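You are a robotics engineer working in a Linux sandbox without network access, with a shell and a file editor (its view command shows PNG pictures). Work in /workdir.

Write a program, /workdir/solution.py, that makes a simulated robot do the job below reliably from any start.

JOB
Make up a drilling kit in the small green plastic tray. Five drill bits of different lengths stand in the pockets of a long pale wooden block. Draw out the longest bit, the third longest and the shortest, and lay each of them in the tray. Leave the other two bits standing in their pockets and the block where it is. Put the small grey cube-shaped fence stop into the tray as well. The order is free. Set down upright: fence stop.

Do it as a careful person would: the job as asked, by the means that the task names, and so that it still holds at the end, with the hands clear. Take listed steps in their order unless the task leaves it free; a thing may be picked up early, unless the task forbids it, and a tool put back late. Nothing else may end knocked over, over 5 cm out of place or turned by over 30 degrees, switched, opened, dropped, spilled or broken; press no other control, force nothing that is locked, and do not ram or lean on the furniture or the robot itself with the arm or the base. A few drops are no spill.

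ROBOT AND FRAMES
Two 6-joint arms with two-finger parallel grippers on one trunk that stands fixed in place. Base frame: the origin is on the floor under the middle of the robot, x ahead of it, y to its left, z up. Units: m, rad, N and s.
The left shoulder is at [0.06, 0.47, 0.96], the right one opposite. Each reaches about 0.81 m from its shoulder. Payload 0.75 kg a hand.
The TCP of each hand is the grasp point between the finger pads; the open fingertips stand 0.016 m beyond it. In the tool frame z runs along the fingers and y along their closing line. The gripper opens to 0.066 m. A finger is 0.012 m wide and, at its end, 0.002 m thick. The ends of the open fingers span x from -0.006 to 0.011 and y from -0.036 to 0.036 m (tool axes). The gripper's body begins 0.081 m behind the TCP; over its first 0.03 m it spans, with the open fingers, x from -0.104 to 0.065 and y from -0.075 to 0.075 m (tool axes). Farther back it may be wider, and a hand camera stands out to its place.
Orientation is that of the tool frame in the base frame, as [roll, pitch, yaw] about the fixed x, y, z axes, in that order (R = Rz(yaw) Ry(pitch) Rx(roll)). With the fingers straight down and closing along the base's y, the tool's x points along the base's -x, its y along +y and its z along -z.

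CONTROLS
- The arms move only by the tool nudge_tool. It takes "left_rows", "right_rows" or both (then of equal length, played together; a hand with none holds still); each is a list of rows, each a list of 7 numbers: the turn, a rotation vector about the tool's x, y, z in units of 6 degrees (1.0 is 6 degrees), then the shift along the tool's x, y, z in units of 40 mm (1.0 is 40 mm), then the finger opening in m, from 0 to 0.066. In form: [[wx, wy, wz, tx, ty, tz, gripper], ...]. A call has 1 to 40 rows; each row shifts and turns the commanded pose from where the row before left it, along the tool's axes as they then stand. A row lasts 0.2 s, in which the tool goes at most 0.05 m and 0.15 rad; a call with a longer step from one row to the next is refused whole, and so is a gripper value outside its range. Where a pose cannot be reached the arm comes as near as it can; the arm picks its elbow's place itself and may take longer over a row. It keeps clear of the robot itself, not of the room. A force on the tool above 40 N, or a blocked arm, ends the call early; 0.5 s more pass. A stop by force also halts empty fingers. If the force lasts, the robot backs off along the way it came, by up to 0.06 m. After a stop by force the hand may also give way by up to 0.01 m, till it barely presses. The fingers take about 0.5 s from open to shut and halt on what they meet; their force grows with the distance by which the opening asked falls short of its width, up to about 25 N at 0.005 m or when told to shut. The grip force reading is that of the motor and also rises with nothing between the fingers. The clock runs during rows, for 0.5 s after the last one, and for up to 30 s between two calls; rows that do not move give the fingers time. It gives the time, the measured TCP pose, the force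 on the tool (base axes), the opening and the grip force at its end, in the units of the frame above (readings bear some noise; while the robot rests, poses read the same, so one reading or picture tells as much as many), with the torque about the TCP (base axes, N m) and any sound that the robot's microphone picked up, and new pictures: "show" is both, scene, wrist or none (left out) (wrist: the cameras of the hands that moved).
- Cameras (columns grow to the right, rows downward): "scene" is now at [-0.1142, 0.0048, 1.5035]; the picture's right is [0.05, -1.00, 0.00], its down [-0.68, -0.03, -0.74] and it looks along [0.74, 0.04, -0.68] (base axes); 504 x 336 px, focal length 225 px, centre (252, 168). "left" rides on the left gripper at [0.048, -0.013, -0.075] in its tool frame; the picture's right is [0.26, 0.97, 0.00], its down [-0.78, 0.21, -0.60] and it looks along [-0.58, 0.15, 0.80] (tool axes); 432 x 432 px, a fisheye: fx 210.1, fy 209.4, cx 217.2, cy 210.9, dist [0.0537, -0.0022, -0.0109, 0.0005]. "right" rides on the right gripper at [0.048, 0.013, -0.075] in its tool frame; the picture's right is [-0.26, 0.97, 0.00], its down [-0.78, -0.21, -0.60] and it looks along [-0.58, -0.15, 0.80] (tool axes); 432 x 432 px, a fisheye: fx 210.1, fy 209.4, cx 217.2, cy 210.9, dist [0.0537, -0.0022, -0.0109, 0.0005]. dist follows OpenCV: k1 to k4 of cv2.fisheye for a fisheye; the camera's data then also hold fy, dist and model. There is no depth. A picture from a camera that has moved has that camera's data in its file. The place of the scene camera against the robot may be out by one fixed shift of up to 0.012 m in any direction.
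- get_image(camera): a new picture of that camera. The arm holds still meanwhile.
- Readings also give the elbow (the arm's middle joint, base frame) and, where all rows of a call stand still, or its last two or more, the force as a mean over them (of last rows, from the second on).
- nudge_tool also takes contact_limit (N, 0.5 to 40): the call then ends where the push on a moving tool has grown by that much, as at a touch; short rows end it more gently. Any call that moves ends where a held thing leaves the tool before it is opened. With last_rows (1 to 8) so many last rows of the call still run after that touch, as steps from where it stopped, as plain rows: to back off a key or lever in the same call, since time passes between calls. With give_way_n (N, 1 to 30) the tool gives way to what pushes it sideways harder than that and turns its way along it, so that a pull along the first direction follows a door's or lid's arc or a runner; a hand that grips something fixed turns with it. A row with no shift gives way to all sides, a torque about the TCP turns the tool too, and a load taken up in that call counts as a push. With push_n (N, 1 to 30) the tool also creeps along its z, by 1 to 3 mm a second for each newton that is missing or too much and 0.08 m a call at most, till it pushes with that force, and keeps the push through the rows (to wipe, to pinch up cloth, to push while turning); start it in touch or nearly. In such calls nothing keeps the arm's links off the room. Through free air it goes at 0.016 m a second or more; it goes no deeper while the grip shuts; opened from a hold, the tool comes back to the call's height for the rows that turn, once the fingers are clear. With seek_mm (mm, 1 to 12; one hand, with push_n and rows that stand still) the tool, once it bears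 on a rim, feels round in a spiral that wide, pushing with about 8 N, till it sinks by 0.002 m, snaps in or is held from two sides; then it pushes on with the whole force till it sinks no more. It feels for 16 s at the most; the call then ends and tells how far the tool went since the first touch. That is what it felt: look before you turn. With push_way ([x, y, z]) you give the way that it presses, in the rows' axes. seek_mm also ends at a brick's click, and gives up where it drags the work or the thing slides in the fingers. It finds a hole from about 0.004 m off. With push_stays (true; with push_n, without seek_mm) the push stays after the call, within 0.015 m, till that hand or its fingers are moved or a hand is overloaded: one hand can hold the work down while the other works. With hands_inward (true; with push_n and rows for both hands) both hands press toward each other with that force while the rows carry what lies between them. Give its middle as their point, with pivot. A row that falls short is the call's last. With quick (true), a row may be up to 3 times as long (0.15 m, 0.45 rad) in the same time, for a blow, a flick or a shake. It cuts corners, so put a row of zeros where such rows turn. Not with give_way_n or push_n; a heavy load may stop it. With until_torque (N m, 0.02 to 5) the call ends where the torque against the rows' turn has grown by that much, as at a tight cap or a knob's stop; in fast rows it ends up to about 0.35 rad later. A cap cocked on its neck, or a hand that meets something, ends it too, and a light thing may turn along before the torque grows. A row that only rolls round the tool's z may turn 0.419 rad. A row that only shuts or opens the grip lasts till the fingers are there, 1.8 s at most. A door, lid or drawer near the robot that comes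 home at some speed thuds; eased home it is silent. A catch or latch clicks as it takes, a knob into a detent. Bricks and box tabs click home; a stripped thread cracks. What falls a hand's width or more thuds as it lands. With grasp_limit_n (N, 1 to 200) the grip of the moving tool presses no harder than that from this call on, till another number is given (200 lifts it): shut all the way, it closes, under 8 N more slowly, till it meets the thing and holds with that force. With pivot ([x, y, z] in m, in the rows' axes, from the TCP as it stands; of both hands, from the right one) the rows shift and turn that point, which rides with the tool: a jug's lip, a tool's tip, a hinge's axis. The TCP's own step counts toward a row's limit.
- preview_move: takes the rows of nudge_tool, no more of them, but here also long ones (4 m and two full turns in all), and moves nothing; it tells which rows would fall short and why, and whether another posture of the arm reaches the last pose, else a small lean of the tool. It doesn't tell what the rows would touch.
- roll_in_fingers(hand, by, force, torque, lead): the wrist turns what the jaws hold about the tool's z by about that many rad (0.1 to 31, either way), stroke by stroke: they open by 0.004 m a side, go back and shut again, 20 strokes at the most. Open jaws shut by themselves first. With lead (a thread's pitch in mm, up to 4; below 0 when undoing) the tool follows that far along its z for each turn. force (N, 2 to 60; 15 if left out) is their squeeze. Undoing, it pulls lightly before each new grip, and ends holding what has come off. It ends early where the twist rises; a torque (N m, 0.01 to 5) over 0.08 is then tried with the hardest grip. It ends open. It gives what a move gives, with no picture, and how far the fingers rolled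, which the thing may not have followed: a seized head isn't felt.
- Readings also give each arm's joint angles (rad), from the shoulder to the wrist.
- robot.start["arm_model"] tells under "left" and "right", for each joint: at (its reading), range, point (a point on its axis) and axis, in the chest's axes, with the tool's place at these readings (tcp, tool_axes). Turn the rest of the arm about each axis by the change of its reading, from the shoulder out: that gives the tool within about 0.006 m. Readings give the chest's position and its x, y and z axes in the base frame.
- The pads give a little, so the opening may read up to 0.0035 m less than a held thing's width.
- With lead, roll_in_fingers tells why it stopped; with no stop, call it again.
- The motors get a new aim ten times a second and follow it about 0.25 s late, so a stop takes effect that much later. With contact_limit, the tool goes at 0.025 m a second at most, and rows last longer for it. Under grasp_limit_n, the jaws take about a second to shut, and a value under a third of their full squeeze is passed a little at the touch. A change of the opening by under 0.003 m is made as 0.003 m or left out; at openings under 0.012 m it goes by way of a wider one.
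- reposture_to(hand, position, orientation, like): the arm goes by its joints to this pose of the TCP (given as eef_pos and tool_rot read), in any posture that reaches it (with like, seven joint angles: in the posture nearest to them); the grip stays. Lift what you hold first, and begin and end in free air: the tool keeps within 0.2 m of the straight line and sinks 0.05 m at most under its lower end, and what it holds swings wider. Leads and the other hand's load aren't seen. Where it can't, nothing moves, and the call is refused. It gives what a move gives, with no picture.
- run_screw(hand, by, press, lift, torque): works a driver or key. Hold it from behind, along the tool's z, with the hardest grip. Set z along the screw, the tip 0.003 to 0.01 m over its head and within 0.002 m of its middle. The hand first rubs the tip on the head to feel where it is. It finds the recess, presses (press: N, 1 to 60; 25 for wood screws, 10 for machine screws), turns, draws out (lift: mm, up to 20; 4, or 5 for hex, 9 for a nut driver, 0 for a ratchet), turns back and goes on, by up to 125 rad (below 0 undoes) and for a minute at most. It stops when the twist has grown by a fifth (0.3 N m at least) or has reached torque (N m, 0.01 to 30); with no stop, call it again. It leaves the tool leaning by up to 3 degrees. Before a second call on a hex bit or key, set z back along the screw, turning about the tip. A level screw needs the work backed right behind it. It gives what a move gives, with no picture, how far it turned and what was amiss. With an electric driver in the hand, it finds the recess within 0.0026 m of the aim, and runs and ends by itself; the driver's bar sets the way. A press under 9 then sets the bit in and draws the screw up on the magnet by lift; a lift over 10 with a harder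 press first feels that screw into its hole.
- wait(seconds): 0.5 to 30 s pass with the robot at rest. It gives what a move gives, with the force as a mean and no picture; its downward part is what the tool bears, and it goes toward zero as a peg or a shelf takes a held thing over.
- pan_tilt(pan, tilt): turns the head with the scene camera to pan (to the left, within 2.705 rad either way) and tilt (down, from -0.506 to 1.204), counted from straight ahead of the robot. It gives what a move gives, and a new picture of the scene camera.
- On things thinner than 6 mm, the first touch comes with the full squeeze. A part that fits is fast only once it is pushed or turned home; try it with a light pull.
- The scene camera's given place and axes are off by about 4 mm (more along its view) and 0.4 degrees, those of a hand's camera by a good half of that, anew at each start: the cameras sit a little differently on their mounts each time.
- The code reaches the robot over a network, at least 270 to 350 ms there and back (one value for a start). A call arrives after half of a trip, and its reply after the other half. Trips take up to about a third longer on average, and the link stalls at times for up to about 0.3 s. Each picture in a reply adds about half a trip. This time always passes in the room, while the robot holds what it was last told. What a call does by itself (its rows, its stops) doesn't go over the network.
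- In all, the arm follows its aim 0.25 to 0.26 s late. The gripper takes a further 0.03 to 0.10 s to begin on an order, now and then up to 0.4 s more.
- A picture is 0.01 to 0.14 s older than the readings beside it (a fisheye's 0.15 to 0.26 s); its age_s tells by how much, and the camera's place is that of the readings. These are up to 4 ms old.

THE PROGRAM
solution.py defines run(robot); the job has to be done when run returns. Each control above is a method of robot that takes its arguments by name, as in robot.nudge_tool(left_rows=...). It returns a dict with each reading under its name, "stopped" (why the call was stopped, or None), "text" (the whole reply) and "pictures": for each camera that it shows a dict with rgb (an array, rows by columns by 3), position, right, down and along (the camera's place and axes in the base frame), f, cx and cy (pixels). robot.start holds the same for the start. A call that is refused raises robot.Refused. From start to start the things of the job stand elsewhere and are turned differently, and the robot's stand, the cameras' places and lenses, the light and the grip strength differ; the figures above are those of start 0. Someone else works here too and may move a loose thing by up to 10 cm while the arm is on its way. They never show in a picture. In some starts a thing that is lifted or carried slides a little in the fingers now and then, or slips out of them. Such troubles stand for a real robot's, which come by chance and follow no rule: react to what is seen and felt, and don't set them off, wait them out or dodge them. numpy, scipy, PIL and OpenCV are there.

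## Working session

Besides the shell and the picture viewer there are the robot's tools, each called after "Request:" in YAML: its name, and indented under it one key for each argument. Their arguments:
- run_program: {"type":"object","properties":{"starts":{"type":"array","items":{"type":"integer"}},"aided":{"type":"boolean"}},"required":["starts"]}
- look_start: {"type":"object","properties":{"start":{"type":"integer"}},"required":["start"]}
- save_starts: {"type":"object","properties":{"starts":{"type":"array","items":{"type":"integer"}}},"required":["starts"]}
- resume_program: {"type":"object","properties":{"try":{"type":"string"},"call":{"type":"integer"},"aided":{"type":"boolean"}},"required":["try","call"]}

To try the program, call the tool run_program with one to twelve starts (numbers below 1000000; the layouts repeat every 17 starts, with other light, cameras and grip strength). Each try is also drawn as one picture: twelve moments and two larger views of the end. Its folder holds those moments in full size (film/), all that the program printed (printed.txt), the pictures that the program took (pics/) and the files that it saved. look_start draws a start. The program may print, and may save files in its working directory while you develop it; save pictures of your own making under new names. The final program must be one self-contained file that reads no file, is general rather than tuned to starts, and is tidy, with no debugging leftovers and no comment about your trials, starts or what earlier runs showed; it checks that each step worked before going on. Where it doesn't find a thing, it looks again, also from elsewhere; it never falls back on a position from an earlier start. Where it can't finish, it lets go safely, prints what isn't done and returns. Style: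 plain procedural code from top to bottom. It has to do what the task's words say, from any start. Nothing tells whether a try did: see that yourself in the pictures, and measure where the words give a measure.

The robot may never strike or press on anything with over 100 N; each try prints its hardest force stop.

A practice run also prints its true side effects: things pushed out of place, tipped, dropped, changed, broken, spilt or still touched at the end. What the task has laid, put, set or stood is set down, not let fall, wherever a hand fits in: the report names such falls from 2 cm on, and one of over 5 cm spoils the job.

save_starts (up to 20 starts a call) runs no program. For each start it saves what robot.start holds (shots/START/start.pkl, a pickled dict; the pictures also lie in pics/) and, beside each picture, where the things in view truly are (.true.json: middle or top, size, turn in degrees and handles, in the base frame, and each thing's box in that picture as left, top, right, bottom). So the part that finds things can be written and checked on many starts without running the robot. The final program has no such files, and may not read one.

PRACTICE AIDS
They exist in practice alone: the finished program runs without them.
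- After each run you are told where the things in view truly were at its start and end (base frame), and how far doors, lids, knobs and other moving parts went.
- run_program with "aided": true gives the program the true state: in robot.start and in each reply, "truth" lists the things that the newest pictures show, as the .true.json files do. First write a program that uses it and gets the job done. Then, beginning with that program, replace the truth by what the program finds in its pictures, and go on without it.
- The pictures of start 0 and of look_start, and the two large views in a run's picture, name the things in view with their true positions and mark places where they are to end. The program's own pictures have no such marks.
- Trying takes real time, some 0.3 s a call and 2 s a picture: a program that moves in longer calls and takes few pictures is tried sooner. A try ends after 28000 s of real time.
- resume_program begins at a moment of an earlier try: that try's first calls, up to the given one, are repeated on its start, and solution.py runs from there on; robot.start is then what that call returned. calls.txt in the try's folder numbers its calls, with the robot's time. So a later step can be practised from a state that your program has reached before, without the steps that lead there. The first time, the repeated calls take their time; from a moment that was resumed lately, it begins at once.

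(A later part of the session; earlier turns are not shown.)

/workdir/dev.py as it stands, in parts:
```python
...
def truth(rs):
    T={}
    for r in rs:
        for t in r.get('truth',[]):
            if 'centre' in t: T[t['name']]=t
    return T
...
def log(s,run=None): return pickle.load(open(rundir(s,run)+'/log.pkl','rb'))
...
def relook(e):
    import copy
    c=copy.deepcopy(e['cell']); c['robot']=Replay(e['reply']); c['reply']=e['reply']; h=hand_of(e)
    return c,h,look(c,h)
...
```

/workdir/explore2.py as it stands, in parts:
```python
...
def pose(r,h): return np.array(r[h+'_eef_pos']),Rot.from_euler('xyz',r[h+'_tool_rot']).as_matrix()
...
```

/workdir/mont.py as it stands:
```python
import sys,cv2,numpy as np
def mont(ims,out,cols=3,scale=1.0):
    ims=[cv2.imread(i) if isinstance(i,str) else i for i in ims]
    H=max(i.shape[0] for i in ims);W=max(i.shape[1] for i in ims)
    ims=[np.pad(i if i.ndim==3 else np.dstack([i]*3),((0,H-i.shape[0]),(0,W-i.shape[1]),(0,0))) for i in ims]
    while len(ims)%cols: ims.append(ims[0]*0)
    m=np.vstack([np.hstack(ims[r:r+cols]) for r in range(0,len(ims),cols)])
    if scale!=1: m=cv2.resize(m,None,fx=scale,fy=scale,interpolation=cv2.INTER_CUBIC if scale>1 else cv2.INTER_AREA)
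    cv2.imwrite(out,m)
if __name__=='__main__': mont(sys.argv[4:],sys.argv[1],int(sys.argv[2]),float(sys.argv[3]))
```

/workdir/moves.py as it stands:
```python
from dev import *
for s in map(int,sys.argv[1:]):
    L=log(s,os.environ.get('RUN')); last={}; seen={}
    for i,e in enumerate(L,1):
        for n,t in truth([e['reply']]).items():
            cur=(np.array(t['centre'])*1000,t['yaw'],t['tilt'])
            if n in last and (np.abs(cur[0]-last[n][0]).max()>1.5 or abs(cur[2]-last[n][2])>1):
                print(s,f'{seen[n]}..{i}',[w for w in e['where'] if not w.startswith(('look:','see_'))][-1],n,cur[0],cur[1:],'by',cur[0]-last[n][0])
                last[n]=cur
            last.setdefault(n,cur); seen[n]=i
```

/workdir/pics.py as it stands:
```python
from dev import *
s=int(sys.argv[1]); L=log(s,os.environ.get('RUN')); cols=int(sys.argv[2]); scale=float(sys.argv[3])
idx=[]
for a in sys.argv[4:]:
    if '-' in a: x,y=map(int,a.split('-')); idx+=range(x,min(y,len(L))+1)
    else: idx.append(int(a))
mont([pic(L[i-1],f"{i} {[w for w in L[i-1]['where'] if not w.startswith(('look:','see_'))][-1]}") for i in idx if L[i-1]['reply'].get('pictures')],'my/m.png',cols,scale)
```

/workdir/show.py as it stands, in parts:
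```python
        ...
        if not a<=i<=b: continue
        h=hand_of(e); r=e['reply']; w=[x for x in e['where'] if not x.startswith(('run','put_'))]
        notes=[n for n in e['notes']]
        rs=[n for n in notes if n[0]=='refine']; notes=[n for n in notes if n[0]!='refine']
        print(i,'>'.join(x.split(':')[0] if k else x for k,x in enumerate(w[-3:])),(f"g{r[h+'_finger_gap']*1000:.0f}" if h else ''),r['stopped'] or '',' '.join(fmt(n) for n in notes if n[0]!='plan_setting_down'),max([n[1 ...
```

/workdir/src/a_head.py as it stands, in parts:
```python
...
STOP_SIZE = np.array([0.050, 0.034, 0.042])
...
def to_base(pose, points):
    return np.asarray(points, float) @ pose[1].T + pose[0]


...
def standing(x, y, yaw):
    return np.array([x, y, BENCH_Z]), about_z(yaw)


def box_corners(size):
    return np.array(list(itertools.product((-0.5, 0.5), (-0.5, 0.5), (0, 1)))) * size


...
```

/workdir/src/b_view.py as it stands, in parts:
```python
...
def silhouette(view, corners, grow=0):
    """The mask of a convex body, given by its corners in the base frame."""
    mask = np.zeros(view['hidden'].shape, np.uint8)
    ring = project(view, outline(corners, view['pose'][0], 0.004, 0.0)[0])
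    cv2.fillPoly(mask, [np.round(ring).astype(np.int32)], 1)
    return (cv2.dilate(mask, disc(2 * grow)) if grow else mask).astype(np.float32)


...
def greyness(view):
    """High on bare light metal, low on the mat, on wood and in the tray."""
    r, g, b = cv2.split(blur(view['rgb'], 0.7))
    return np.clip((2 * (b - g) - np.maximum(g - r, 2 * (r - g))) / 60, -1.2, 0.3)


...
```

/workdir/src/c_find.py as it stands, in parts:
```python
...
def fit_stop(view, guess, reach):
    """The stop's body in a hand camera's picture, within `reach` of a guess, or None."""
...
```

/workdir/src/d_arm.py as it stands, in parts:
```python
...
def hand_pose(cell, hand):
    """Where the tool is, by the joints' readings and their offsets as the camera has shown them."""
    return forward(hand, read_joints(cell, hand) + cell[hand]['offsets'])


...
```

Request:
run_program:
  starts: [102,118,115,104]
  aided: true

```text
start 102: the program ran to its end; ended at 352 s after 157 calls; force stops 0; side effects: none; picture: runs/007_start102/film.png
truly, at the start (base frame, m): 10 mm drill bit middle [0.502, 0.05, 0.924], turned -135.0 degrees; kit tray top [0.424, -0.099, 0.866], turned -45.0 degrees; fence stop middle [0.711, -0.198, 0.884], turned 57.0 degrees; kit tray middle [0.424, -0.099, 0.877], turned -45.0 degrees; drill bit block middle [0.544, 0.092, 0.872], turned -135.0 degrees
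truly, at the end (base frame, m): 10 mm drill bit middle [0.437, -0.067, 0.87], turned 49.0 degrees; kit tray top [0.424, -0.099, 0.866], turned -45.0 degrees; 6 mm drill bit middle [0.401, -0.078, 0.869], turned 44.0 degrees; 4 mm drill bit middle [0.379, -0.103, 0.869], turned 18.0 degrees; fence stop middle [0.442, -0.151, 0.887], turned 34.0 degrees
call 25 STOPPED stopped in row 7 (right hand): the held thing left the tool; the commanded pose is now the measured one ['persist:1113', 'put_stop:988', 'put_down:883', 'travel:689']
Trying again: the right arm was stopped (stopped in row 7 (right hand): the held thing left the tool; the commanded pose is now the measured one).
The kit is made up.
calls 157 pictures 36

start 118: the program ran to its end; ended at 346 s after 162 calls; force stops 0; side effects: none; picture: runs/007_start118/film.png
truly, at the start (base frame, m): 10 mm drill bit middle [0.573, 0.05, 0.924], turned -135.0 degrees; kit tray top [0.495, -0.099, 0.866], turned -45.0 degrees; 6 mm drill bit middle [0.615, 0.092, 0.912], turned -135.0 degrees; 4 mm drill bit middle [0.658, 0.134, 0.906], turned -135.0 degrees; fence stop middle [0.635, -0.158, 0.884], turned -47.0 degrees; kit tray middle [0.495, -0.099, 0.877], turned -45.0 degrees; 8 mm drill bit middle [0.594, 0.071, 0.918], turned -135.0 degrees; drill bit block middle [0.615, 0.092, 0.872], turned -135.0 degrees; 5 mm drill bit middle [0.636, 0.113, 0.909], turned -135.0 degrees
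truly, at the end (base frame, m): 10 mm drill bit middle [0.507, -0.069, 0.87], turned 55.0 degrees; kit tray top [0.495, -0.099, 0.866], turned -45.0 degrees; 6 mm drill bit middle [0.468, -0.083, 0.869], turned 45.0 degrees; 4 mm drill bit middle [0.446, -0.091, 0.868], turned 49.0 degrees; fence stop middle [0.531, -0.162, 0.888], turned -125.0 degrees
Trying again: the fence stop is no longer where it was.
Trying again: the bit does not show in the tray.
Not done: the shortest bit is not known to lie in the tray.
calls 162 pictures 36

start 115: the program ran to its end; ended at 1369 s after 701 calls; force stops 0; side effects: none; picture: runs/007_start115/film.png
truly, at the start (base frame, m): 10 mm drill bit middle [0.608, 0.085, 0.924], turned -135.0 degrees; kit tray top [0.53, -0.064, 0.866], turned -45.0 degrees; 6 mm drill bit middle [0.651, 0.127, 0.912], turned -135.0 degrees; 4 mm drill bit middle [0.693, 0.17, 0.906], turned -135.0 degrees; fence stop middle [0.66, -0.146, 0.884], turned 147.0 degrees; kit tray middle [0.53, -0.063, 0.877], turned -45.0 degrees; 8 mm drill bit middle [0.629, 0.106, 0.918], turned -135.0 degrees; drill bit block middle [0.651, 0.127, 0.872], turned -135.0 degrees; 5 mm drill bit middle [0.672, 0.149, 0.909], turned -135.0 degrees
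truly, at the end (base frame, m): 10 mm drill bit middle [0.544, -0.03, 0.87], turned 55.0 degrees; kit tray top [0.531, -0.061, 0.866], turned -46.0 degrees; 6 mm drill bit middle [0.513, -0.044, 0.869], turned 55.0 degrees; 4 mm drill bit middle [0.486, -0.05, 0.868], turned 63.0 degrees; fence stop middle [0.552, -0.117, 0.887], turned 112.0 degrees
Trying again: the fence stop is not to be found.
Trying again: the fence stop is not to be found.
Trying again: the fence stop is not to be found.
Trying again: the fence stop is not to be found.
Trying again: the fence stop is not to be found.
Trying again: the fence stop is not to be found.
Not done: the fence stop is not known to stand in the tray.
calls 701 pictures 153

start 104: the program ran to its end; ended at 1385 s after 709 calls; force stops 0; side effects: none; picture: runs/007_start104/film.png
truly, at the start (base frame, m): 10 mm drill bit middle [0.573, 0.12, 0.924], turned -135.0 degrees; kit tray top [0.495, -0.028, 0.866], turned -45.0 degrees; 6 mm drill bit middle [0.615, 0.163, 0.912], turned -135.0 degrees; 4 mm drill bit middle [0.658, 0.205, 0.906], turned -135.0 degrees; fence stop middle [0.627, -0.211, 0.884], turned -32.0 degrees; kit tray middle [0.495, -0.028, 0.877], turned -45.0 degrees; 8 mm drill bit middle [0.594, 0.142, 0.918], turned -135.0 degrees; drill bit block middle [0.615, 0.163, 0.872], turned -135.0 degrees; 5 mm drill bit middle [0.636, 0.184, 0.909], turned -135.0 degrees
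truly, at the end (base frame, m): 10 mm drill bit middle [0.503, 0.002, 0.87], turned 53.0 degrees; kit tray top [0.496, -0.025, 0.866], turned -47.0 degrees; 6 mm drill bit middle [0.471, -0.009, 0.869], turned 60.0 degrees; 4 mm drill bit middle [0.456, -0.036, 0.869], turned 22.0 degrees; fence stop middle [0.509, -0.068, 0.887], turned -77.0 degrees
Trying again: the fence stop is not to be found.
Trying again: the fence stop is not to be found.
Trying again: the fence stop is not to be found.
Trying again: the fence stop is not to be found.
Trying again: the fence stop is not to be found.
Trying again: the fence stop is not to be found.
Not done: the fence stop is not known to stand in the tray.
calls 709 pictures 154
```

```bash
cd /workdir && sed -i "s/n\[0\]!='plan_setting_down'/n[0] not in ('plan_placing','standing_bit')/; s/startswith(('run','put_'))/startswith(('run','persist'))/" show.py && python3 show.py 115 1 48; python3 moves.py 115 104 102 118 | cut -c1-200
```

```text
1 guesses:814>park>swing_to g66   
2 guesses:814>park>swing_to g66   
3 put_stop:982>find_stop>guesses    
4 find_stop:919>find_tray>guesses    
5 look_at:830>go_over>swing_to g66   
6 look_at:830>go_over>travel g66  miss[-1.6 -0.2 -1.3] 
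7 find_tray:838>look_at>set_gap g66   
8 find_tray:838>look_at>look g66  fit_tray[530.3 -60.  861.9]-49,[ 2.4 -2.5] level_by[533.4 -61.5 861.2]-45,[ 0.2 -0. ] (126, 1.0)
9 go_over:730>rise>travel g66  miss[-0.6  0.1 -2.2] 
10 look_at:830>go_over>swing_to g66   
11 look_at:830>go_over>travel g66  miss[ 0.   0.1 -1.4] 
12 find_stop:921>look_at>set_gap g66   
13 find_stop:921>look_at>look g66  fit_stop[ 666.8 -149.5  859.4]-33,[0. 0.] fit_tray[540.2 -60.3 856.5]-44,[-0.5 -0.9] plan_stop_grip (165, 0.99)
14 pick_stop:965>move_to>travel g66  miss[ 0.5 -0.9  0.1] 
15 put_stop:986>pick_stop>look g66  fit_stop[ 665.8 -152.   863.4]-33,[0. 0.] (154, 0.93)
16 pick_stop:965>move_to>travel g66  miss[0.9 0.1 2.7] 
17 pick_stop:965>move_to>travel g66  miss[ 0.   0.6 -2.2] 
18 pick_stop:965>move_to>travel g66  miss[ 1.3 -2.  -0.1] 
19 pick_stop:965>move_to>travel g66  miss[ 0.2  0.1 -1. ] 
20 put_stop:986>pick_stop>look g66  fit_stop[ 665.7 -151.2  863. ]-33,[0. 0.] (154, 0.93)
21 pick_stop:972>move_to>travel g66  miss[-0.4  0.3  1.9] 
22 pick_stop:974>grasp>set_gap g49   
23 pick_stop:975>rise>travel g49  miss[ -1.3  -2.  -14.4] 
24 put_stop:988>put_down>travel g49  miss[-0.2 -1.1 -8.4] 
25 put_stop:988>put_down>look g49  fit_tray[533.5 -71.1 860.5]-43,[-0.6 -1.8] level_by[530.7 -76.3 860.6]-42,[-0.3 -0.2] 
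26 put_down:888>move_to>travel g49  miss[-0.2  0.2  4.8] 
27 put_down:888>move_to>travel g49  miss[-0.1 -0.7 -0.3] 
28 put_down:892>touch_down>travel g49  miss[ 1.3 -0.7  3.3] 
29 put_down:893>release>set_gap g59   
30 put_down:894>rise>travel g59  miss[ 1.1 -1.  -3.4] 
31 go_over:730>rise>travel g59  miss[-1.   0.3 -0. ] 
32 look_at:830>go_over>swing_to g59   
33 look_at:830>go_over>travel g59  miss[-1.5 -1.7 -0.8] 
34 find_stop:921>look_at>set_gap g66   
35 find_stop:921>look_at>look g66  fit_stop None fit_stop None (159, 0.96)
36 park:739>rise>travel g66  miss[ 1.7 -0.5  0.5] 
37 guesses:814>park>swing_to g66   
38 put_stop:982>find_stop>guesses    
39 look_at:830>go_over>swing_to g66   
40 look_at:830>go_over>travel g66  miss[-0.8  2.4  0.7] 
41 find_stop:921>look_at>set_gap g66   
42 find_stop:921>look_at>look g66  fit_stop None fit_stop None (161, 0.97)
43 look_at:830>go_over>swing_to g66   
44 look_at:830>go_over>travel g66  miss[ 1.5 -1.2 -4.7] 
45 find_tray:838>look_at>set_gap g66   
46 find_tray:838>look_at>look g66  fit_tray[533.5 -60.8 855.9]-48,[-0.7 -0.9] level_by[533.1 -62.8 860.8]-47,[-0.1  0.1] (159, 0.86)
47 go_over:730>rise>travel g66  miss[0.  0.3 3.3] 
48 look_at:830>go_over>swing_to g66   
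115 22..23 travel:689 fence stop [ 660. -148.  926.] (147.0, 1) by [ 0. -2. 42.]
115 23..24 travel:689 fence stop [ 556. -109.  931.] (110.0, 2) by [-104.   39.    5.]
115 25..26 travel:689 fence stop [ 550. -118.  901.] (112.0, 4) by [ -6.  -9. -30.]
115 26..27 travel:689 fence stop [ 550. -119.  895.] (112.0, 3) by [ 0. -1. -6.]
115 27..28 travel:689 fence stop [ 551. -119.  889.] (112.0, 3) by [ 1.  0. -6.]
115 28..29 set_gap:724 fence stop [ 552. -118.  888.] (112.0, 1) by [ 1.  1. -1.]
115 628..629 travel:689 10 mm drill bit [608.  85. 942.] (-135.0, 2) by [ 0.  0. 18.]
115 629..630 travel:689 10 mm drill bit [609.  85. 957.] (-135.0, 1) by [ 1.  0. 15.]
115 630..631 travel:689 10 mm drill bit [609.  87. 951.] (-135.0, 1) by [ 0.  2. -6.]
115 631..632 travel:689 10 mm drill bit [598.  41. 963.] (-135.0, 2) by [-11. -46.  12.]
115 632..633 travel:689 10 mm drill bit [597.  39. 976.] (-135.0, 1) by [-1. -2. 13.]
115 633..634 travel:689 10 mm drill bit [546. -25. 941.] (57.0, 83) by [-51. -64. -35.]
115 635..636 travel:689 10 mm drill bit [545. -29. 888.] (56.0, 85) by [ -1.  -4. -53.]
115 636..637 travel:689 10 mm drill bit [544. -30. 878.] (55.0, 85) by [ -1.  -1. -10.]
115 637..638 set_gap:724 10 mm drill bit [543. -31. 870.] (55.0, 91) by [-1. -1. -8.]
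115 655..656 travel:689 6 mm drill bit [651. 129. 927.] (-135.0, 1) by [ 0.  2. 15.]
115 656..657 travel:689 6 mm drill bit [649. 127. 942.] (-135.0, 1) by [-2. -2. 15.]
115 657..658 travel:689 6 mm drill bit [596.  41. 958.] (-135.0, 1) by [-53. -86.  16.]
115 658..659 travel:689 6 mm drill bit [595.  40. 969.] (-136.0, 1) by [-1. -1. 11.]
115 659..660 travel:689 6 mm drill bit [512. -41. 946.] (56.0, 86) by [-83. -81. -23.]
115 661..662 travel:689 6 mm drill bit [513. -46. 882.] (55.0, 85) by [  1.  -5. -64.]
115 664..665 travel:689 6 mm drill bit [513. -45. 878.] (55.0, 85) by [ 0.  1. -4.]
115 665..666 set_gap:724 6 mm drill bit [513. -44. 869.] (55.0, 92) by [ 0.  1. -9.]
115 684..685 travel:689 4 mm drill bit [694. 172. 927.] (-155.0, 3) by [ 1.  2. 21.]
115 685..686 travel:689 4 mm drill bit [693. 171. 934.] (-156.0, 2) by [-1. -1.  7.]
115 686..687 travel:689 4 mm drill bit [596.  41. 966.] (-156.0, 2) by [ -97. -130.   32.]
115 687..688 travel:689 4 mm drill bit [595.  41. 975.] (-156.0, 2) by [-1.  0.  9.]
115 688..689 travel:689 4 mm drill bit [488. -47. 949.] (60.0, 86) by [-107.  -88.  -26.]
115 690..691 travel:689 4 mm drill bit [485. -51. 887.] (58.0, 84) by [ -3.  -4. -62.]
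115 691..692 travel:689 4 mm drill bit [486. -53. 879.] (58.0, 85) by [ 1. -2. -8.]
115 692..693 set_gap:724 4 mm drill bit [486. -51. 868.] (63.0, 93) by [  0.   2. -11.]
115 692..693 set_gap:724 kit tray [531. -61. 877.] (-46.0, 1) by [1. 2. 0.]
104 16..17 set_gap:724 fence stop [ 625. -211.  884.] (-30.0, 0) by [-2.  0.  0.]
104 17..18 travel:689 fence stop [ 626. -211.  937.] (-31.0, 0) by [ 1.  0. 53.]
104 18..19 travel:689 fence stop [508. -74. 939.] (-77.0, 4) by [-118.  137.    2.]
104 20..21 travel:689 fence stop [510. -73. 908.] (-76.0, 5) by [  2.   1. -31.]
104 21..22 travel:689 fence stop [508. -72. 902.] (-76.0, 5) by [-2.  1. -6.]
104 22..23 travel:689 fence stop [508. -73. 892.] (-76.0, 5) by [  0.  -1. -10.]
104 23..24 travel:689 fence stop [508. -72. 888.] (-75.0, 5) by [ 0.  1. -4.]
104 25..26 set_gap:724 fence stop [509. -71. 887.] (-75.0, 1) by [ 1.  1. -1.]
104 627..628 travel:689 10 mm drill bit [573. 123. 944.] (-135.0, 1) by [ 0.  3. 20.]
104 628..629 travel:689 10 mm drill bit [576. 123. 953.] (-134.0, 0) by [3. 0. 9.]
104 629..630 travel:689 10 mm drill bit [564.  75. 970.] (-135.0, 1) by [-12. -48.  17.]
104 630..631 travel:689 10 mm drill bit [563.  73. 978.] (-135.0, 1) by [-1. -2.  8.]
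104 631..632 travel:689 10 mm drill bit [504.   2. 947.] (55.0, 85) by [-59. -71. -31.]
104 633..634 travel:689 10 mm drill bit [503.   0. 886.] (54.0, 85) by [ -1.  -2. -61.]
104 634..635 travel:689 10 mm drill bit [503.   0. 877.] (54.0, 85) by [ 0.  0. -9.]
104 635..636 set_gap:724 10 mm drill bit [501.  -1. 870.] (55.0, 91) by [-2. -1. -7.]
104 657..658 travel:689 6 mm drill bit [614. 164. 932.] (-135.0, 1) by [-1.  1. 20.]
104 658..659 travel:689 6 mm drill bit [616. 165. 941.] (-135.0, 0) by [2. 1. 9.]
104 659..660 travel:689 6 mm drill bit [559.  77. 965.] (-136.0, 1) by [-57. -88.  24.]
104 660..661 travel:689 6 mm drill bit [559.  77. 972.] (-135.0, 1) by [0. 0. 7.]
104 661..662 travel:689 6 mm drill bit [472. -11. 950.] (60.0, 87) by [-87. -88. -22.]
104 663..664 travel:689 6 mm drill bit [470. -11. 886.] (59.0, 85) by [ -2.   0. -64.]
104 664..665 travel:689 6 mm drill bit [471. -10. 884.] (59.0, 85) by [ 1.  1. -2.]
104 665..666 travel:689 6 mm drill bit [472. -10. 877.] (59.0, 85) by [ 1.  0. -7.]
104 666..667 set_gap:724 10 mm drill bit [503.   2. 870.] (53.0, 91) by [2. 3. 0.]
104 666..667 set_gap:724 6 mm drill bit [472.  -9. 869.] (60.0, 92) by [ 0.  1. -8.]
104 666..667 set_gap:724 fence stop [509. -68. 887.] (-77.0, 1) by [0. 3. 0.]
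104 666..667 set_gap:724 kit tray [496. -24. 877.] (-47.0, 1) by [1. 4. 0.]
104 692..693 travel:689 4 mm drill bit [658. 206. 928.] (-135.0, 1) by [ 0.  1. 22.]
104 693..694 travel:689 4 mm drill bit [658. 207. 932.] (-135.0, 1) by [0. 1. 4.]
104 694..695 travel:689 4 mm drill bit [557.  78. 966.] (-135.0, 1) by [-101. -129.   34.]
104 695..696 travel:689 4 mm drill bit [556.  77. 973.] (-135.0, 1) by [-1. -1.  7.]
104 696..697 travel:689 4 mm drill bit [460. -36. 948.] (23.0, 85) by [ -96. -113.  -25.]
104 698..699 travel:689 4 mm drill bit [456. -37. 885.] (22.0, 86) by [ -4.  -1. -63.]
104 699..700 travel:689 4 mm drill bit [456. -36. 878.] (22.0, 85) by [ 0.  1. -7.]
104 700..701 set_gap:724 4 mm drill bit [456. -36. 869.] (22.0, 93) by [ 0.  0. -9.]
102 22..23 set_gap:724 fence stop [ 708. -196.  884.] (57.0, 0) by [-3.  2.  0.]
102 23..24 travel:689 fence stop [ 707. -195.  927.] (58.0, 1) by [-1.  1. 43.]
102 24..25 travel:689 fence stop [ 666. -171.  884.] (60.0, 0) by [-41.  24. -43.]
102 45..46 set_gap:724 fence stop [ 663. -170.  884.] (60.0, 0) by [-3.  1.  0.]
102 46..47 travel:689 fence stop [ 660. -171.  920.] (61.0, 2) by [-3. -1. 36.]
102 47..48 travel:689 fence stop [ 444. -156.  943.] (33.0, 2) by [-216.   15.   23.]
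102 49..50 travel:689 fence stop [ 439. -152.  898.] (34.0, 1) by [ -5.   4. -45.]
102 50..51 travel:689 fence stop [ 442. -151.  897.] (34.0, 1) by [ 3.  1. -1.]
102 51..52 travel:689 fence stop [ 442. -151.  890.] (34.0, 1) by [ 0.  0. -7.]
102 52..53 set_gap:724 fence stop [ 442. -151.  887.] (34.0, 1) by [ 0.  0. -3.]
102 87..88 travel:689 10 mm drill bit [502.  50. 944.] (-136.0, 1) by [ 0.  0. 20.]
102 88..89 travel:689 10 mm drill bit [504.  53. 952.] (-135.0, 1) by [2. 3. 8.]
102 89..90 travel:689 10 mm drill bit [494.   6. 981.] (-127.0, 1) by [-10. -47.  29.]
102 90..91 travel:689 10 mm drill bit [492.   6. 973.] (-127.0, 0) by [-2.  0. -8.]
102 91..92 travel:689 10 mm drill bit [438. -69. 934.] (50.0, 84) by [-54. -75. -39.]
102 93..94 travel:689 10 mm drill bit [438. -69. 890.] (50.0, 85) by [  0.   0. -44.]
102 94..95 travel:689 10 mm drill bit [438. -69. 887.] (50.0, 85) by [ 0.  0. -3.]
102 95..96 travel:689 10 mm drill bit [437. -69. 878.] (50.0, 85) by [-1.  0. -9.]
102 96..97 set_gap:724 10 mm drill bit [437. -67. 870.] (49.0, 91) by [ 0.  2. -8.]
102 116..117 travel:689 6 mm drill bit [545.  91. 936.] (-135.0, 1) by [ 1. -1. 24.]
102 117..118 travel:689 6 mm drill bit [544.  91. 941.] (-135.0, 0) by [-1.  0.  5.]
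102 118..119 travel:689 6 mm drill bit [492.   5. 967.] (-122.0, 1) by [-52. -86.  26.]
102 119..120 travel:689 6 mm drill bit [401. -77. 939.] (47.0, 85) by [-91. -82. -28.]
102 121..122 travel:689 6 mm drill bit [402. -77. 887.] (47.0, 85) by [  1.   0. -52.]
102 122..123 travel:689 6 mm drill bit [402. -78. 878.] (47.0, 85) by [ 0. -1. -9.]
102 123..124 set_gap:724 6 mm drill bit [401. -78. 869.] (44.0, 92) by [-1.  0. -9.]
102 140..141 travel:689 4 mm drill bit [586. 135. 926.] (-135.0, 1) by [-1.  1. 20.]
102 141..142 travel:689 4 mm drill bit [587. 133. 936.] (-135.0, 1) by [ 1. -2. 10.]
102 142..143 travel:689 4 mm drill bit [490.   5. 969.] (-135.0, 1) by [ -97. -128.   33.]
102 143..144 travel:689 4 mm drill bit [490.   4. 978.] (-135.0, 2) by [ 0. -1.  9.]
102 144..145 travel:689 4 mm drill bit [ 381. -101.  945.] (23.0, 85) by [-109. -105.  -33.]
102 146..147 travel:689 4 mm drill bit [ 381. -103.  888.] (22.0, 85) by [  0.  -2. -57.]
102 147..148 travel:689 4 mm drill bit [ 382. -103.  879.] (22.0, 85) by [ 1.  0. -9.]
102 148..149 set_gap:724 4 mm drill bit [ 379. -103.  869.] (18.0, 93) by [ -3.   0. -10.]
118 13..14 travel:689 fence stop [ 611. -212.  884.] (-45.0, 0) by [-24. -54.   0.]
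118 30..31 set_gap:724 fence stop [ 608. -210.  884.] (-44.0, 0) by [-3.  2.  0.]
118 31..32 travel:689 fence stop [ 602. -214.  924.] (-44.0, 2) by [-6. -4. 40.]
118 32..33 travel:689 fence stop [ 524. -145.  950.] (-125.0, 6) by [-78.  69.  26.]
118 34..35 travel:689 fence stop [ 530. -161.  895.] (-124.0, 4) by [  6. -16. -55.]
118 35..36 travel:689 fence stop [ 531. -161.  889.] (-124.0, 3) by [ 1.  0. -6.]
118 37..38 set_gap:724 fence stop [ 531. -162.  888.] (-125.0, 1) by [ 0. -1. -1.]
118 76..77 travel:689 10 mm drill bit [572.  49. 941.] (-135.0, 1) by [-1. -1. 17.]
118 77..78 travel:689 10 mm drill bit [572.  49. 955.] (-135.0, 1) by [ 0.  0. 14.]
118 78..79 travel:689 10 mm drill bit [561.   5. 976.] (-135.0, 0) by [-11. -44.  21.]
118 79..80 travel:689 10 mm drill bit [510. -64. 932.] (55.0, 84) by [-51. -69. -44.]
118 81..82 travel:689 10 mm drill bit [508. -69. 885.] (55.0, 85) by [ -2.  -5. -47.]
118 82..83 travel:689 10 mm drill bit [507. -68. 883.] (55.0, 84) by [-1.  1. -2.]
118 83..84 travel:689 10 mm drill bit [508. -69. 885.] (55.0, 85) by [ 1. -1.  2.]
118 84..85 travel:689 10 mm drill bit [510. -68. 886.] (55.0, 85) by [2. 1. 1.]
118 85..86 travel:689 10 mm drill bit [508. -68. 881.] (55.0, 85) by [-2.  0. -5.]
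118 86..87 set_gap:724 10 mm drill bit [507. -69. 870.] (55.0, 91) by [ -1.  -1. -11.]
118 106..107 travel:689 6 mm drill bit [613.  91. 931.] (-135.0, 1) by [-2. -1. 19.]
118 107..108 travel:689 6 mm drill bit [616.  92. 943.] (-135.0, 0) by [ 3.  1. 12.]
118 108..109 travel:689 6 mm drill bit [562.   6. 959.] (-135.0, 1) by [-54. -86.  16.]
118 109..110 travel:689 6 mm drill bit [562.   6. 966.] (-135.0, 0) by [0. 0. 7.]
118 110..111 travel:689 6 mm drill bit [467. -78. 943.] (46.0, 85) by [-95. -84. -23.]
118 112..113 travel:689 6 mm drill bit [468. -83. 887.] (45.0, 85) by [  1.  -5. -56.]
118 113..114 travel:689 6 mm drill bit [468. -83. 879.] (45.0, 85) by [ 0.  0. -8.]
118 114..115 set_gap:724 6 mm drill bit [468. -83. 869.] (45.0, 92) by [  0.   0. -10.]
118 131..132 travel:689 4 mm drill bit [657. 133. 925.] (-135.0, 1) by [-1. -1. 19.]
118 132..133 travel:689 4 mm drill bit [658. 134. 937.] (-135.0, 0) by [ 1.  1. 12.]
118 133..134 travel:689 4 mm drill bit [565.   1. 965.] (-135.0, 1) by [ -93. -133.   28.]
118 134..135 travel:689 4 mm drill bit [562.   5. 972.] (-134.0, 1) by [-3.  4.  7.]
118 135..136 travel:689 4 mm drill bit [446. -87. 943.] (50.0, 84) by [-116.  -92.  -29.]
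118 137..138 travel:689 4 mm drill bit [447. -92. 888.] (50.0, 84) by [  1.  -5. -55.]
118 138..139 travel:689 4 mm drill bit [446. -92. 879.] (49.0, 84) by [-1.  0. -9.]
118 139..140 set_gap:724 4 mm drill bit [446. -91. 868.] (49.0, 93) by [  0.   1. -11.]
```

```bash
cd /workdir && python3 pics.py 115 4 0.9 1-62
```

```text
(no output)
```

View /workdir/my/m.png

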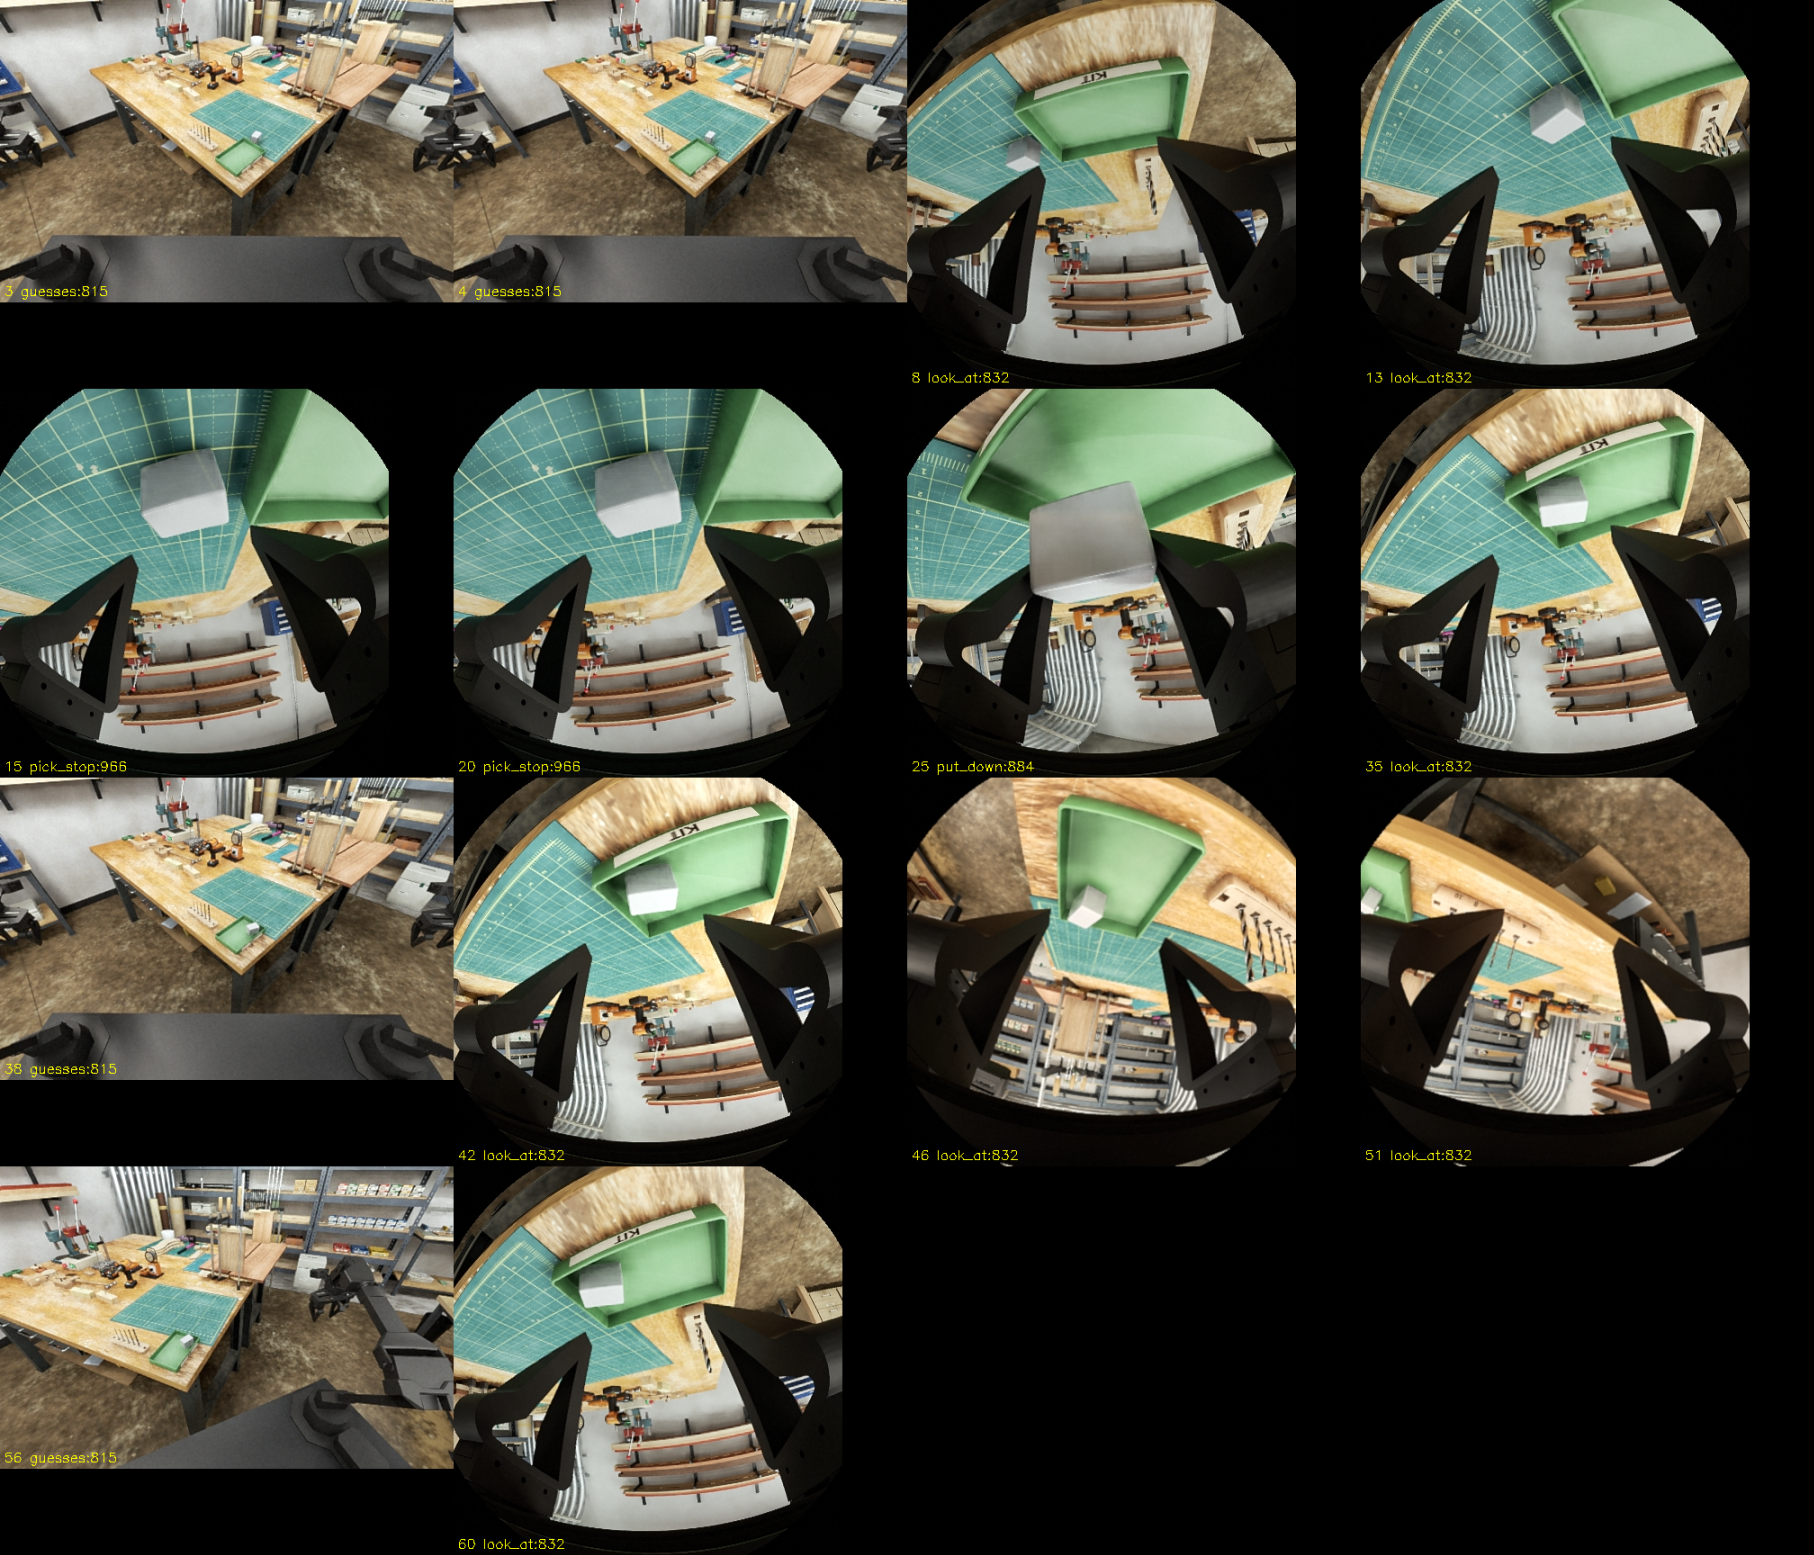

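```bash
cd /workdir && cat > t28.py <<'E'
from dev import *
import dev
_fc=fit_contour; F=[]
def fc(*a):
    o=_fc(*a); F.append(o); return o
dev.fit_contour=fc
for s,n in ((115,130),(104,130),(102,70),(118,60)):
    L=log(s,'007')
    for i,e in enumerate(L[:n],1):
        N={n[0]:n[1] for n in e['notes']}; T=truth([e['reply']])
        if 'fit_stop' not in N: continue
        c,h,v=relook(e); tool=hand_pose(c,h); pt=tool[0]+tool[1][:,2]*(tool[0][2]-.88)/-tool[1][2,2]
        for reach in (.04,.12):
            F.clear(); out=fit_stop(v,standing(pt[0],pt[1],0) if 'look_at' in str(e['where']) else c['stop'],reach); pose,good=max(F,key=lambda f:f[1].sum())
            inside=(silhouette(v,to_base(pose,box_corners(STOP_SIZE)))>0)&(v['hidden']==0)
            err=np.linalg.norm(pose[0][:2]-T['fence stop']['centre'][:2]) if 'fence stop' in T else -1
            print(s,i,h,reach,f'err {err*1000:.0f}',good.sum(),round(good.mean(),2),np.percentile(greyness(v)[inside],[10,25,50,75])*10 if inside.any() else None)
            if err<.03 and err>0: break
E
python3 t28.py; python3 show.py 118 136 150; python3 show.py 102 20 30;  python3 pics.py 118 4 0.9 85-162; cp my/m.png my/m1.png; python3 pics.py 102 4 0.9 18-60
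```

```text
115 13 right 0.04 err 8 165 0.99 [-4.6 -3.3 -2.7 -1.5]
115 15 right 0.04 err 8 154 0.93 [-3.4 -2.6 -2.2 -1.4]
115 20 right 0.04 err 8 154 0.93 [-3.5 -2.6 -2.2 -1.4]
115 35 right 0.04 err 4 159 0.96 [-7.  -6.2 -4.4 -1.6]
115 42 right 0.04 err 5 161 0.97 [-7.6 -6.8 -4.7 -1.4]
115 51 left 0.04 err 373 55 0.33 [-12.  -10.8  -9.8  -8.4]
115 51 left 0.12 err 495 90 0.54 [-12.   -4.9  -2.8  -1.4]
115 65 right 0.04 err 7 158 0.95 [-6.6 -5.9 -4.1 -1.5]
115 74 left 0.04 err 365 69 0.42 [-12.  -10.3  -9.3  -7.6]
115 74 left 0.12 err 484 92 0.55 [-12.   -5.4  -2.9  -1.6]
115 88 right 0.04 err 9 158 0.95 [-7.  -6.3 -4.4 -1.6]
115 97 left 0.04 err 408 24 0.14 [-12.  -12.  -12.  -10.1]
115 97 left 0.12 err 509 86 0.52 [-12.   -4.7  -2.9  -1.5]
115 111 right 0.04 err 8 158 0.95 [-6.3 -5.5 -3.9 -1.4]
115 120 left 0.04 err 377 41 0.25 [-12.  -12.  -10.6  -9.4]
115 120 left 0.12 err 489 88 0.53 [-12.   -5.5  -3.2  -1.8]
115 130 right 0.04 err 10 160 0.96 [-6.9 -6.1 -4.2 -1.5]
104 13 right 0.04 err 13 154 0.93 [-4.6 -3.3 -2.2 -1.1]
104 15 right 0.04 err 12 154 0.93 [-3.8 -2.5 -1.1 -0.8]
104 32 right 0.04 err 21 132 0.8 [-8.9 -6.4 -4.1 -1.1]
104 39 right 0.04 err 19 137 0.83 [-8.6 -6.5 -3.4 -1. ]
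104 48 left 0.04 err 393 46 0.28 [-12.  -12.   -9.4  -7.1]
104 48 left 0.12 err 490 92 0.55 [-9.6 -3.6 -1.7 -0.8]
104 62 right 0.04 err 20 131 0.79 [-7.8 -6.1 -3.3 -1. ]
104 71 left 0.04 err 385 51 0.31 [-12.   -9.9  -8.8  -5.9]
104 71 left 0.12 err 481 89 0.54 [-9.3 -3.7 -1.7 -0.8]
104 85 right 0.04 err 22 112 0.67 [-8.5 -6.5 -3.3 -1. ]
104 94 left 0.04 err 398 31 0.19 [-11.3  -9.5  -8.6  -6.3]
104 94 left 0.12 err 483 91 0.55 [-9.4 -5.1 -1.6 -0.7]
104 108 right 0.04 err 20 136 0.82 [-7.7 -6.1 -3.  -1. ]
104 117 left 0.04 err 356 77 0.46 [-9.8 -8.1 -6.4 -4.7]
104 117 left 0.12 err 472 95 0.57 [-9.5 -3.7 -1.9 -0.9]
104 127 right 0.04 err 22 138 0.83 [-8.8 -6.4 -4.1 -1. ]
102 13 right 0.04 err 11 166 1.0 [-0.6  0.4  1.4  2.3]
102 16 right 0.04 err 10 162 0.98 [-0.7  0.3  1.1  1.8]
102 21 right 0.04 err 10 162 0.98 [-1.  -0.4  0.9  1.7]
102 30 right 0.04 err 267 41 0.25 [-12. -12. -12. -12.]
102 30 right 0.12 err 273 48 0.29 [-12. -12. -12. -12.]
102 37 right 0.04 err 10 166 1.0 [-1.2  0.3  1.2  2.2]
102 39 right 0.04 err 7 146 0.88 [-0.1  1.1  1.9  2.6]
102 43 right 0.04 err 9 154 0.93 [0.2 1.1 1.9 2.5]
102 59 right 0.04 err 17 154 0.93 [-6.1 -2.5  0.3  2.4]
118 13 right 0.04 err 7 136 0.82 [-2.3 -0.3  0.1  3. ]
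118 16 right 0.04 err 11 130 0.78 [-0.5 -0.1  1.3  3. ]
118 21 right 0.04 err 37 114 0.69 [-7.1 -5.5 -3.7 -2.1]
118 21 right 0.12 err 9 166 1.0 [-0.9 -0.2  0.5  3. ]
118 23 right 0.04 err 6 161 0.97 [-0.7  0.3  2.5  3. ]
118 28 right 0.04 err 7 157 0.95 [1.3 3.  3.  3. ]
118 44 right 0.04 err 18 140 0.84 [-5.3 -1.5  1.6  2.2]
136 put_bit:1089>put_down>travel g2  miss[-0.4 -0.2  7.3] 
137 put_bit:1089>put_down>look g2  fit_tray[ 493.4 -103.7  861.4]-46,[-0.2  1.5] level_by[ 491.9 -100.   860.8]-47,[-0.2  0.2] 
138 put_down:888>move_to>travel g2  miss[0.7 0.6 0.8] 
139 put_bit:1089>put_down>travel g2  miss[ 0.5  0.6 -0.2] 
140 put_down:893>release>set_gap g13   
141 put_down:894>rise>travel g13  miss[-0.7 -0.6 -9. ] 
142 put_bit:1090>look g13  fit_tray[492.8 -98.7 863.7]-47,[-0.1 -0. ] fit_lying_bit ((array([ 0.5, -0.1,  0.9]), array([[-0.8, -0.6,  0. ],
       [ 0.6, -0.8,  0. ],
       [ 0. ,  0. ,  1. ]])), np.float32(0.36076018)) (106, 0.86)
143 go_over:730>rise>travel g13  miss[ 1.1 -0.3 -6. ] 
144 find_block:1005>go_over>swing_to g13   
145 find_block:1005>go_over>travel g13  miss[-0.6  0.3  0.8] 
146 put_bit:1079>find_block>set_gap g66   
147 put_bit:1079>find_block>look g66  fit_block[612.1  90.1 860.1]-137,[ 0.1 -0.5] level_by[613.4  88.2 861.1]-137,[ 0.1 -0.1] (51, 1.0)
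148 look_at:830>go_over>swing_to g66   
149 look_at:830>go_over>travel g66  miss[2.5 0.2 0.7] 
150 put_bit:1085>look_at>set_gap g66   
20 pick_stop:965>move_to>travel g66  miss[-0.9  0.4  0.4] 
21 put_stop:986>pick_stop>look g66  fit_stop[ 712.  -188.5  860.9]56,[0. 0.] (162, 0.98)
22 pick_stop:972>move_to>travel g66  miss[ 0.4 -1.4  1.3] 
23 pick_stop:974>grasp>set_gap g41   
24 pick_stop:975>rise>travel g41  miss[ -0.8   1.1 -12.1] 
25 put_stop:988>put_down>travel g0 stopped in row 7 (right hand): the held thing left the tool; the commanded pose is now the measured one  
26 go_over:730>rise>travel g0  miss[ 0.3 -1.4  5.8] 
27 look_at:830>go_over>swing_to g0   
28 look_at:830>go_over>travel g0  miss[-0.9  0.1  2. ] 
29 find_stop:921>look_at>set_gap g66   
30 find_stop:921>look_at>look g66  fit_stop None fit_stop None (47, 0.28)
```

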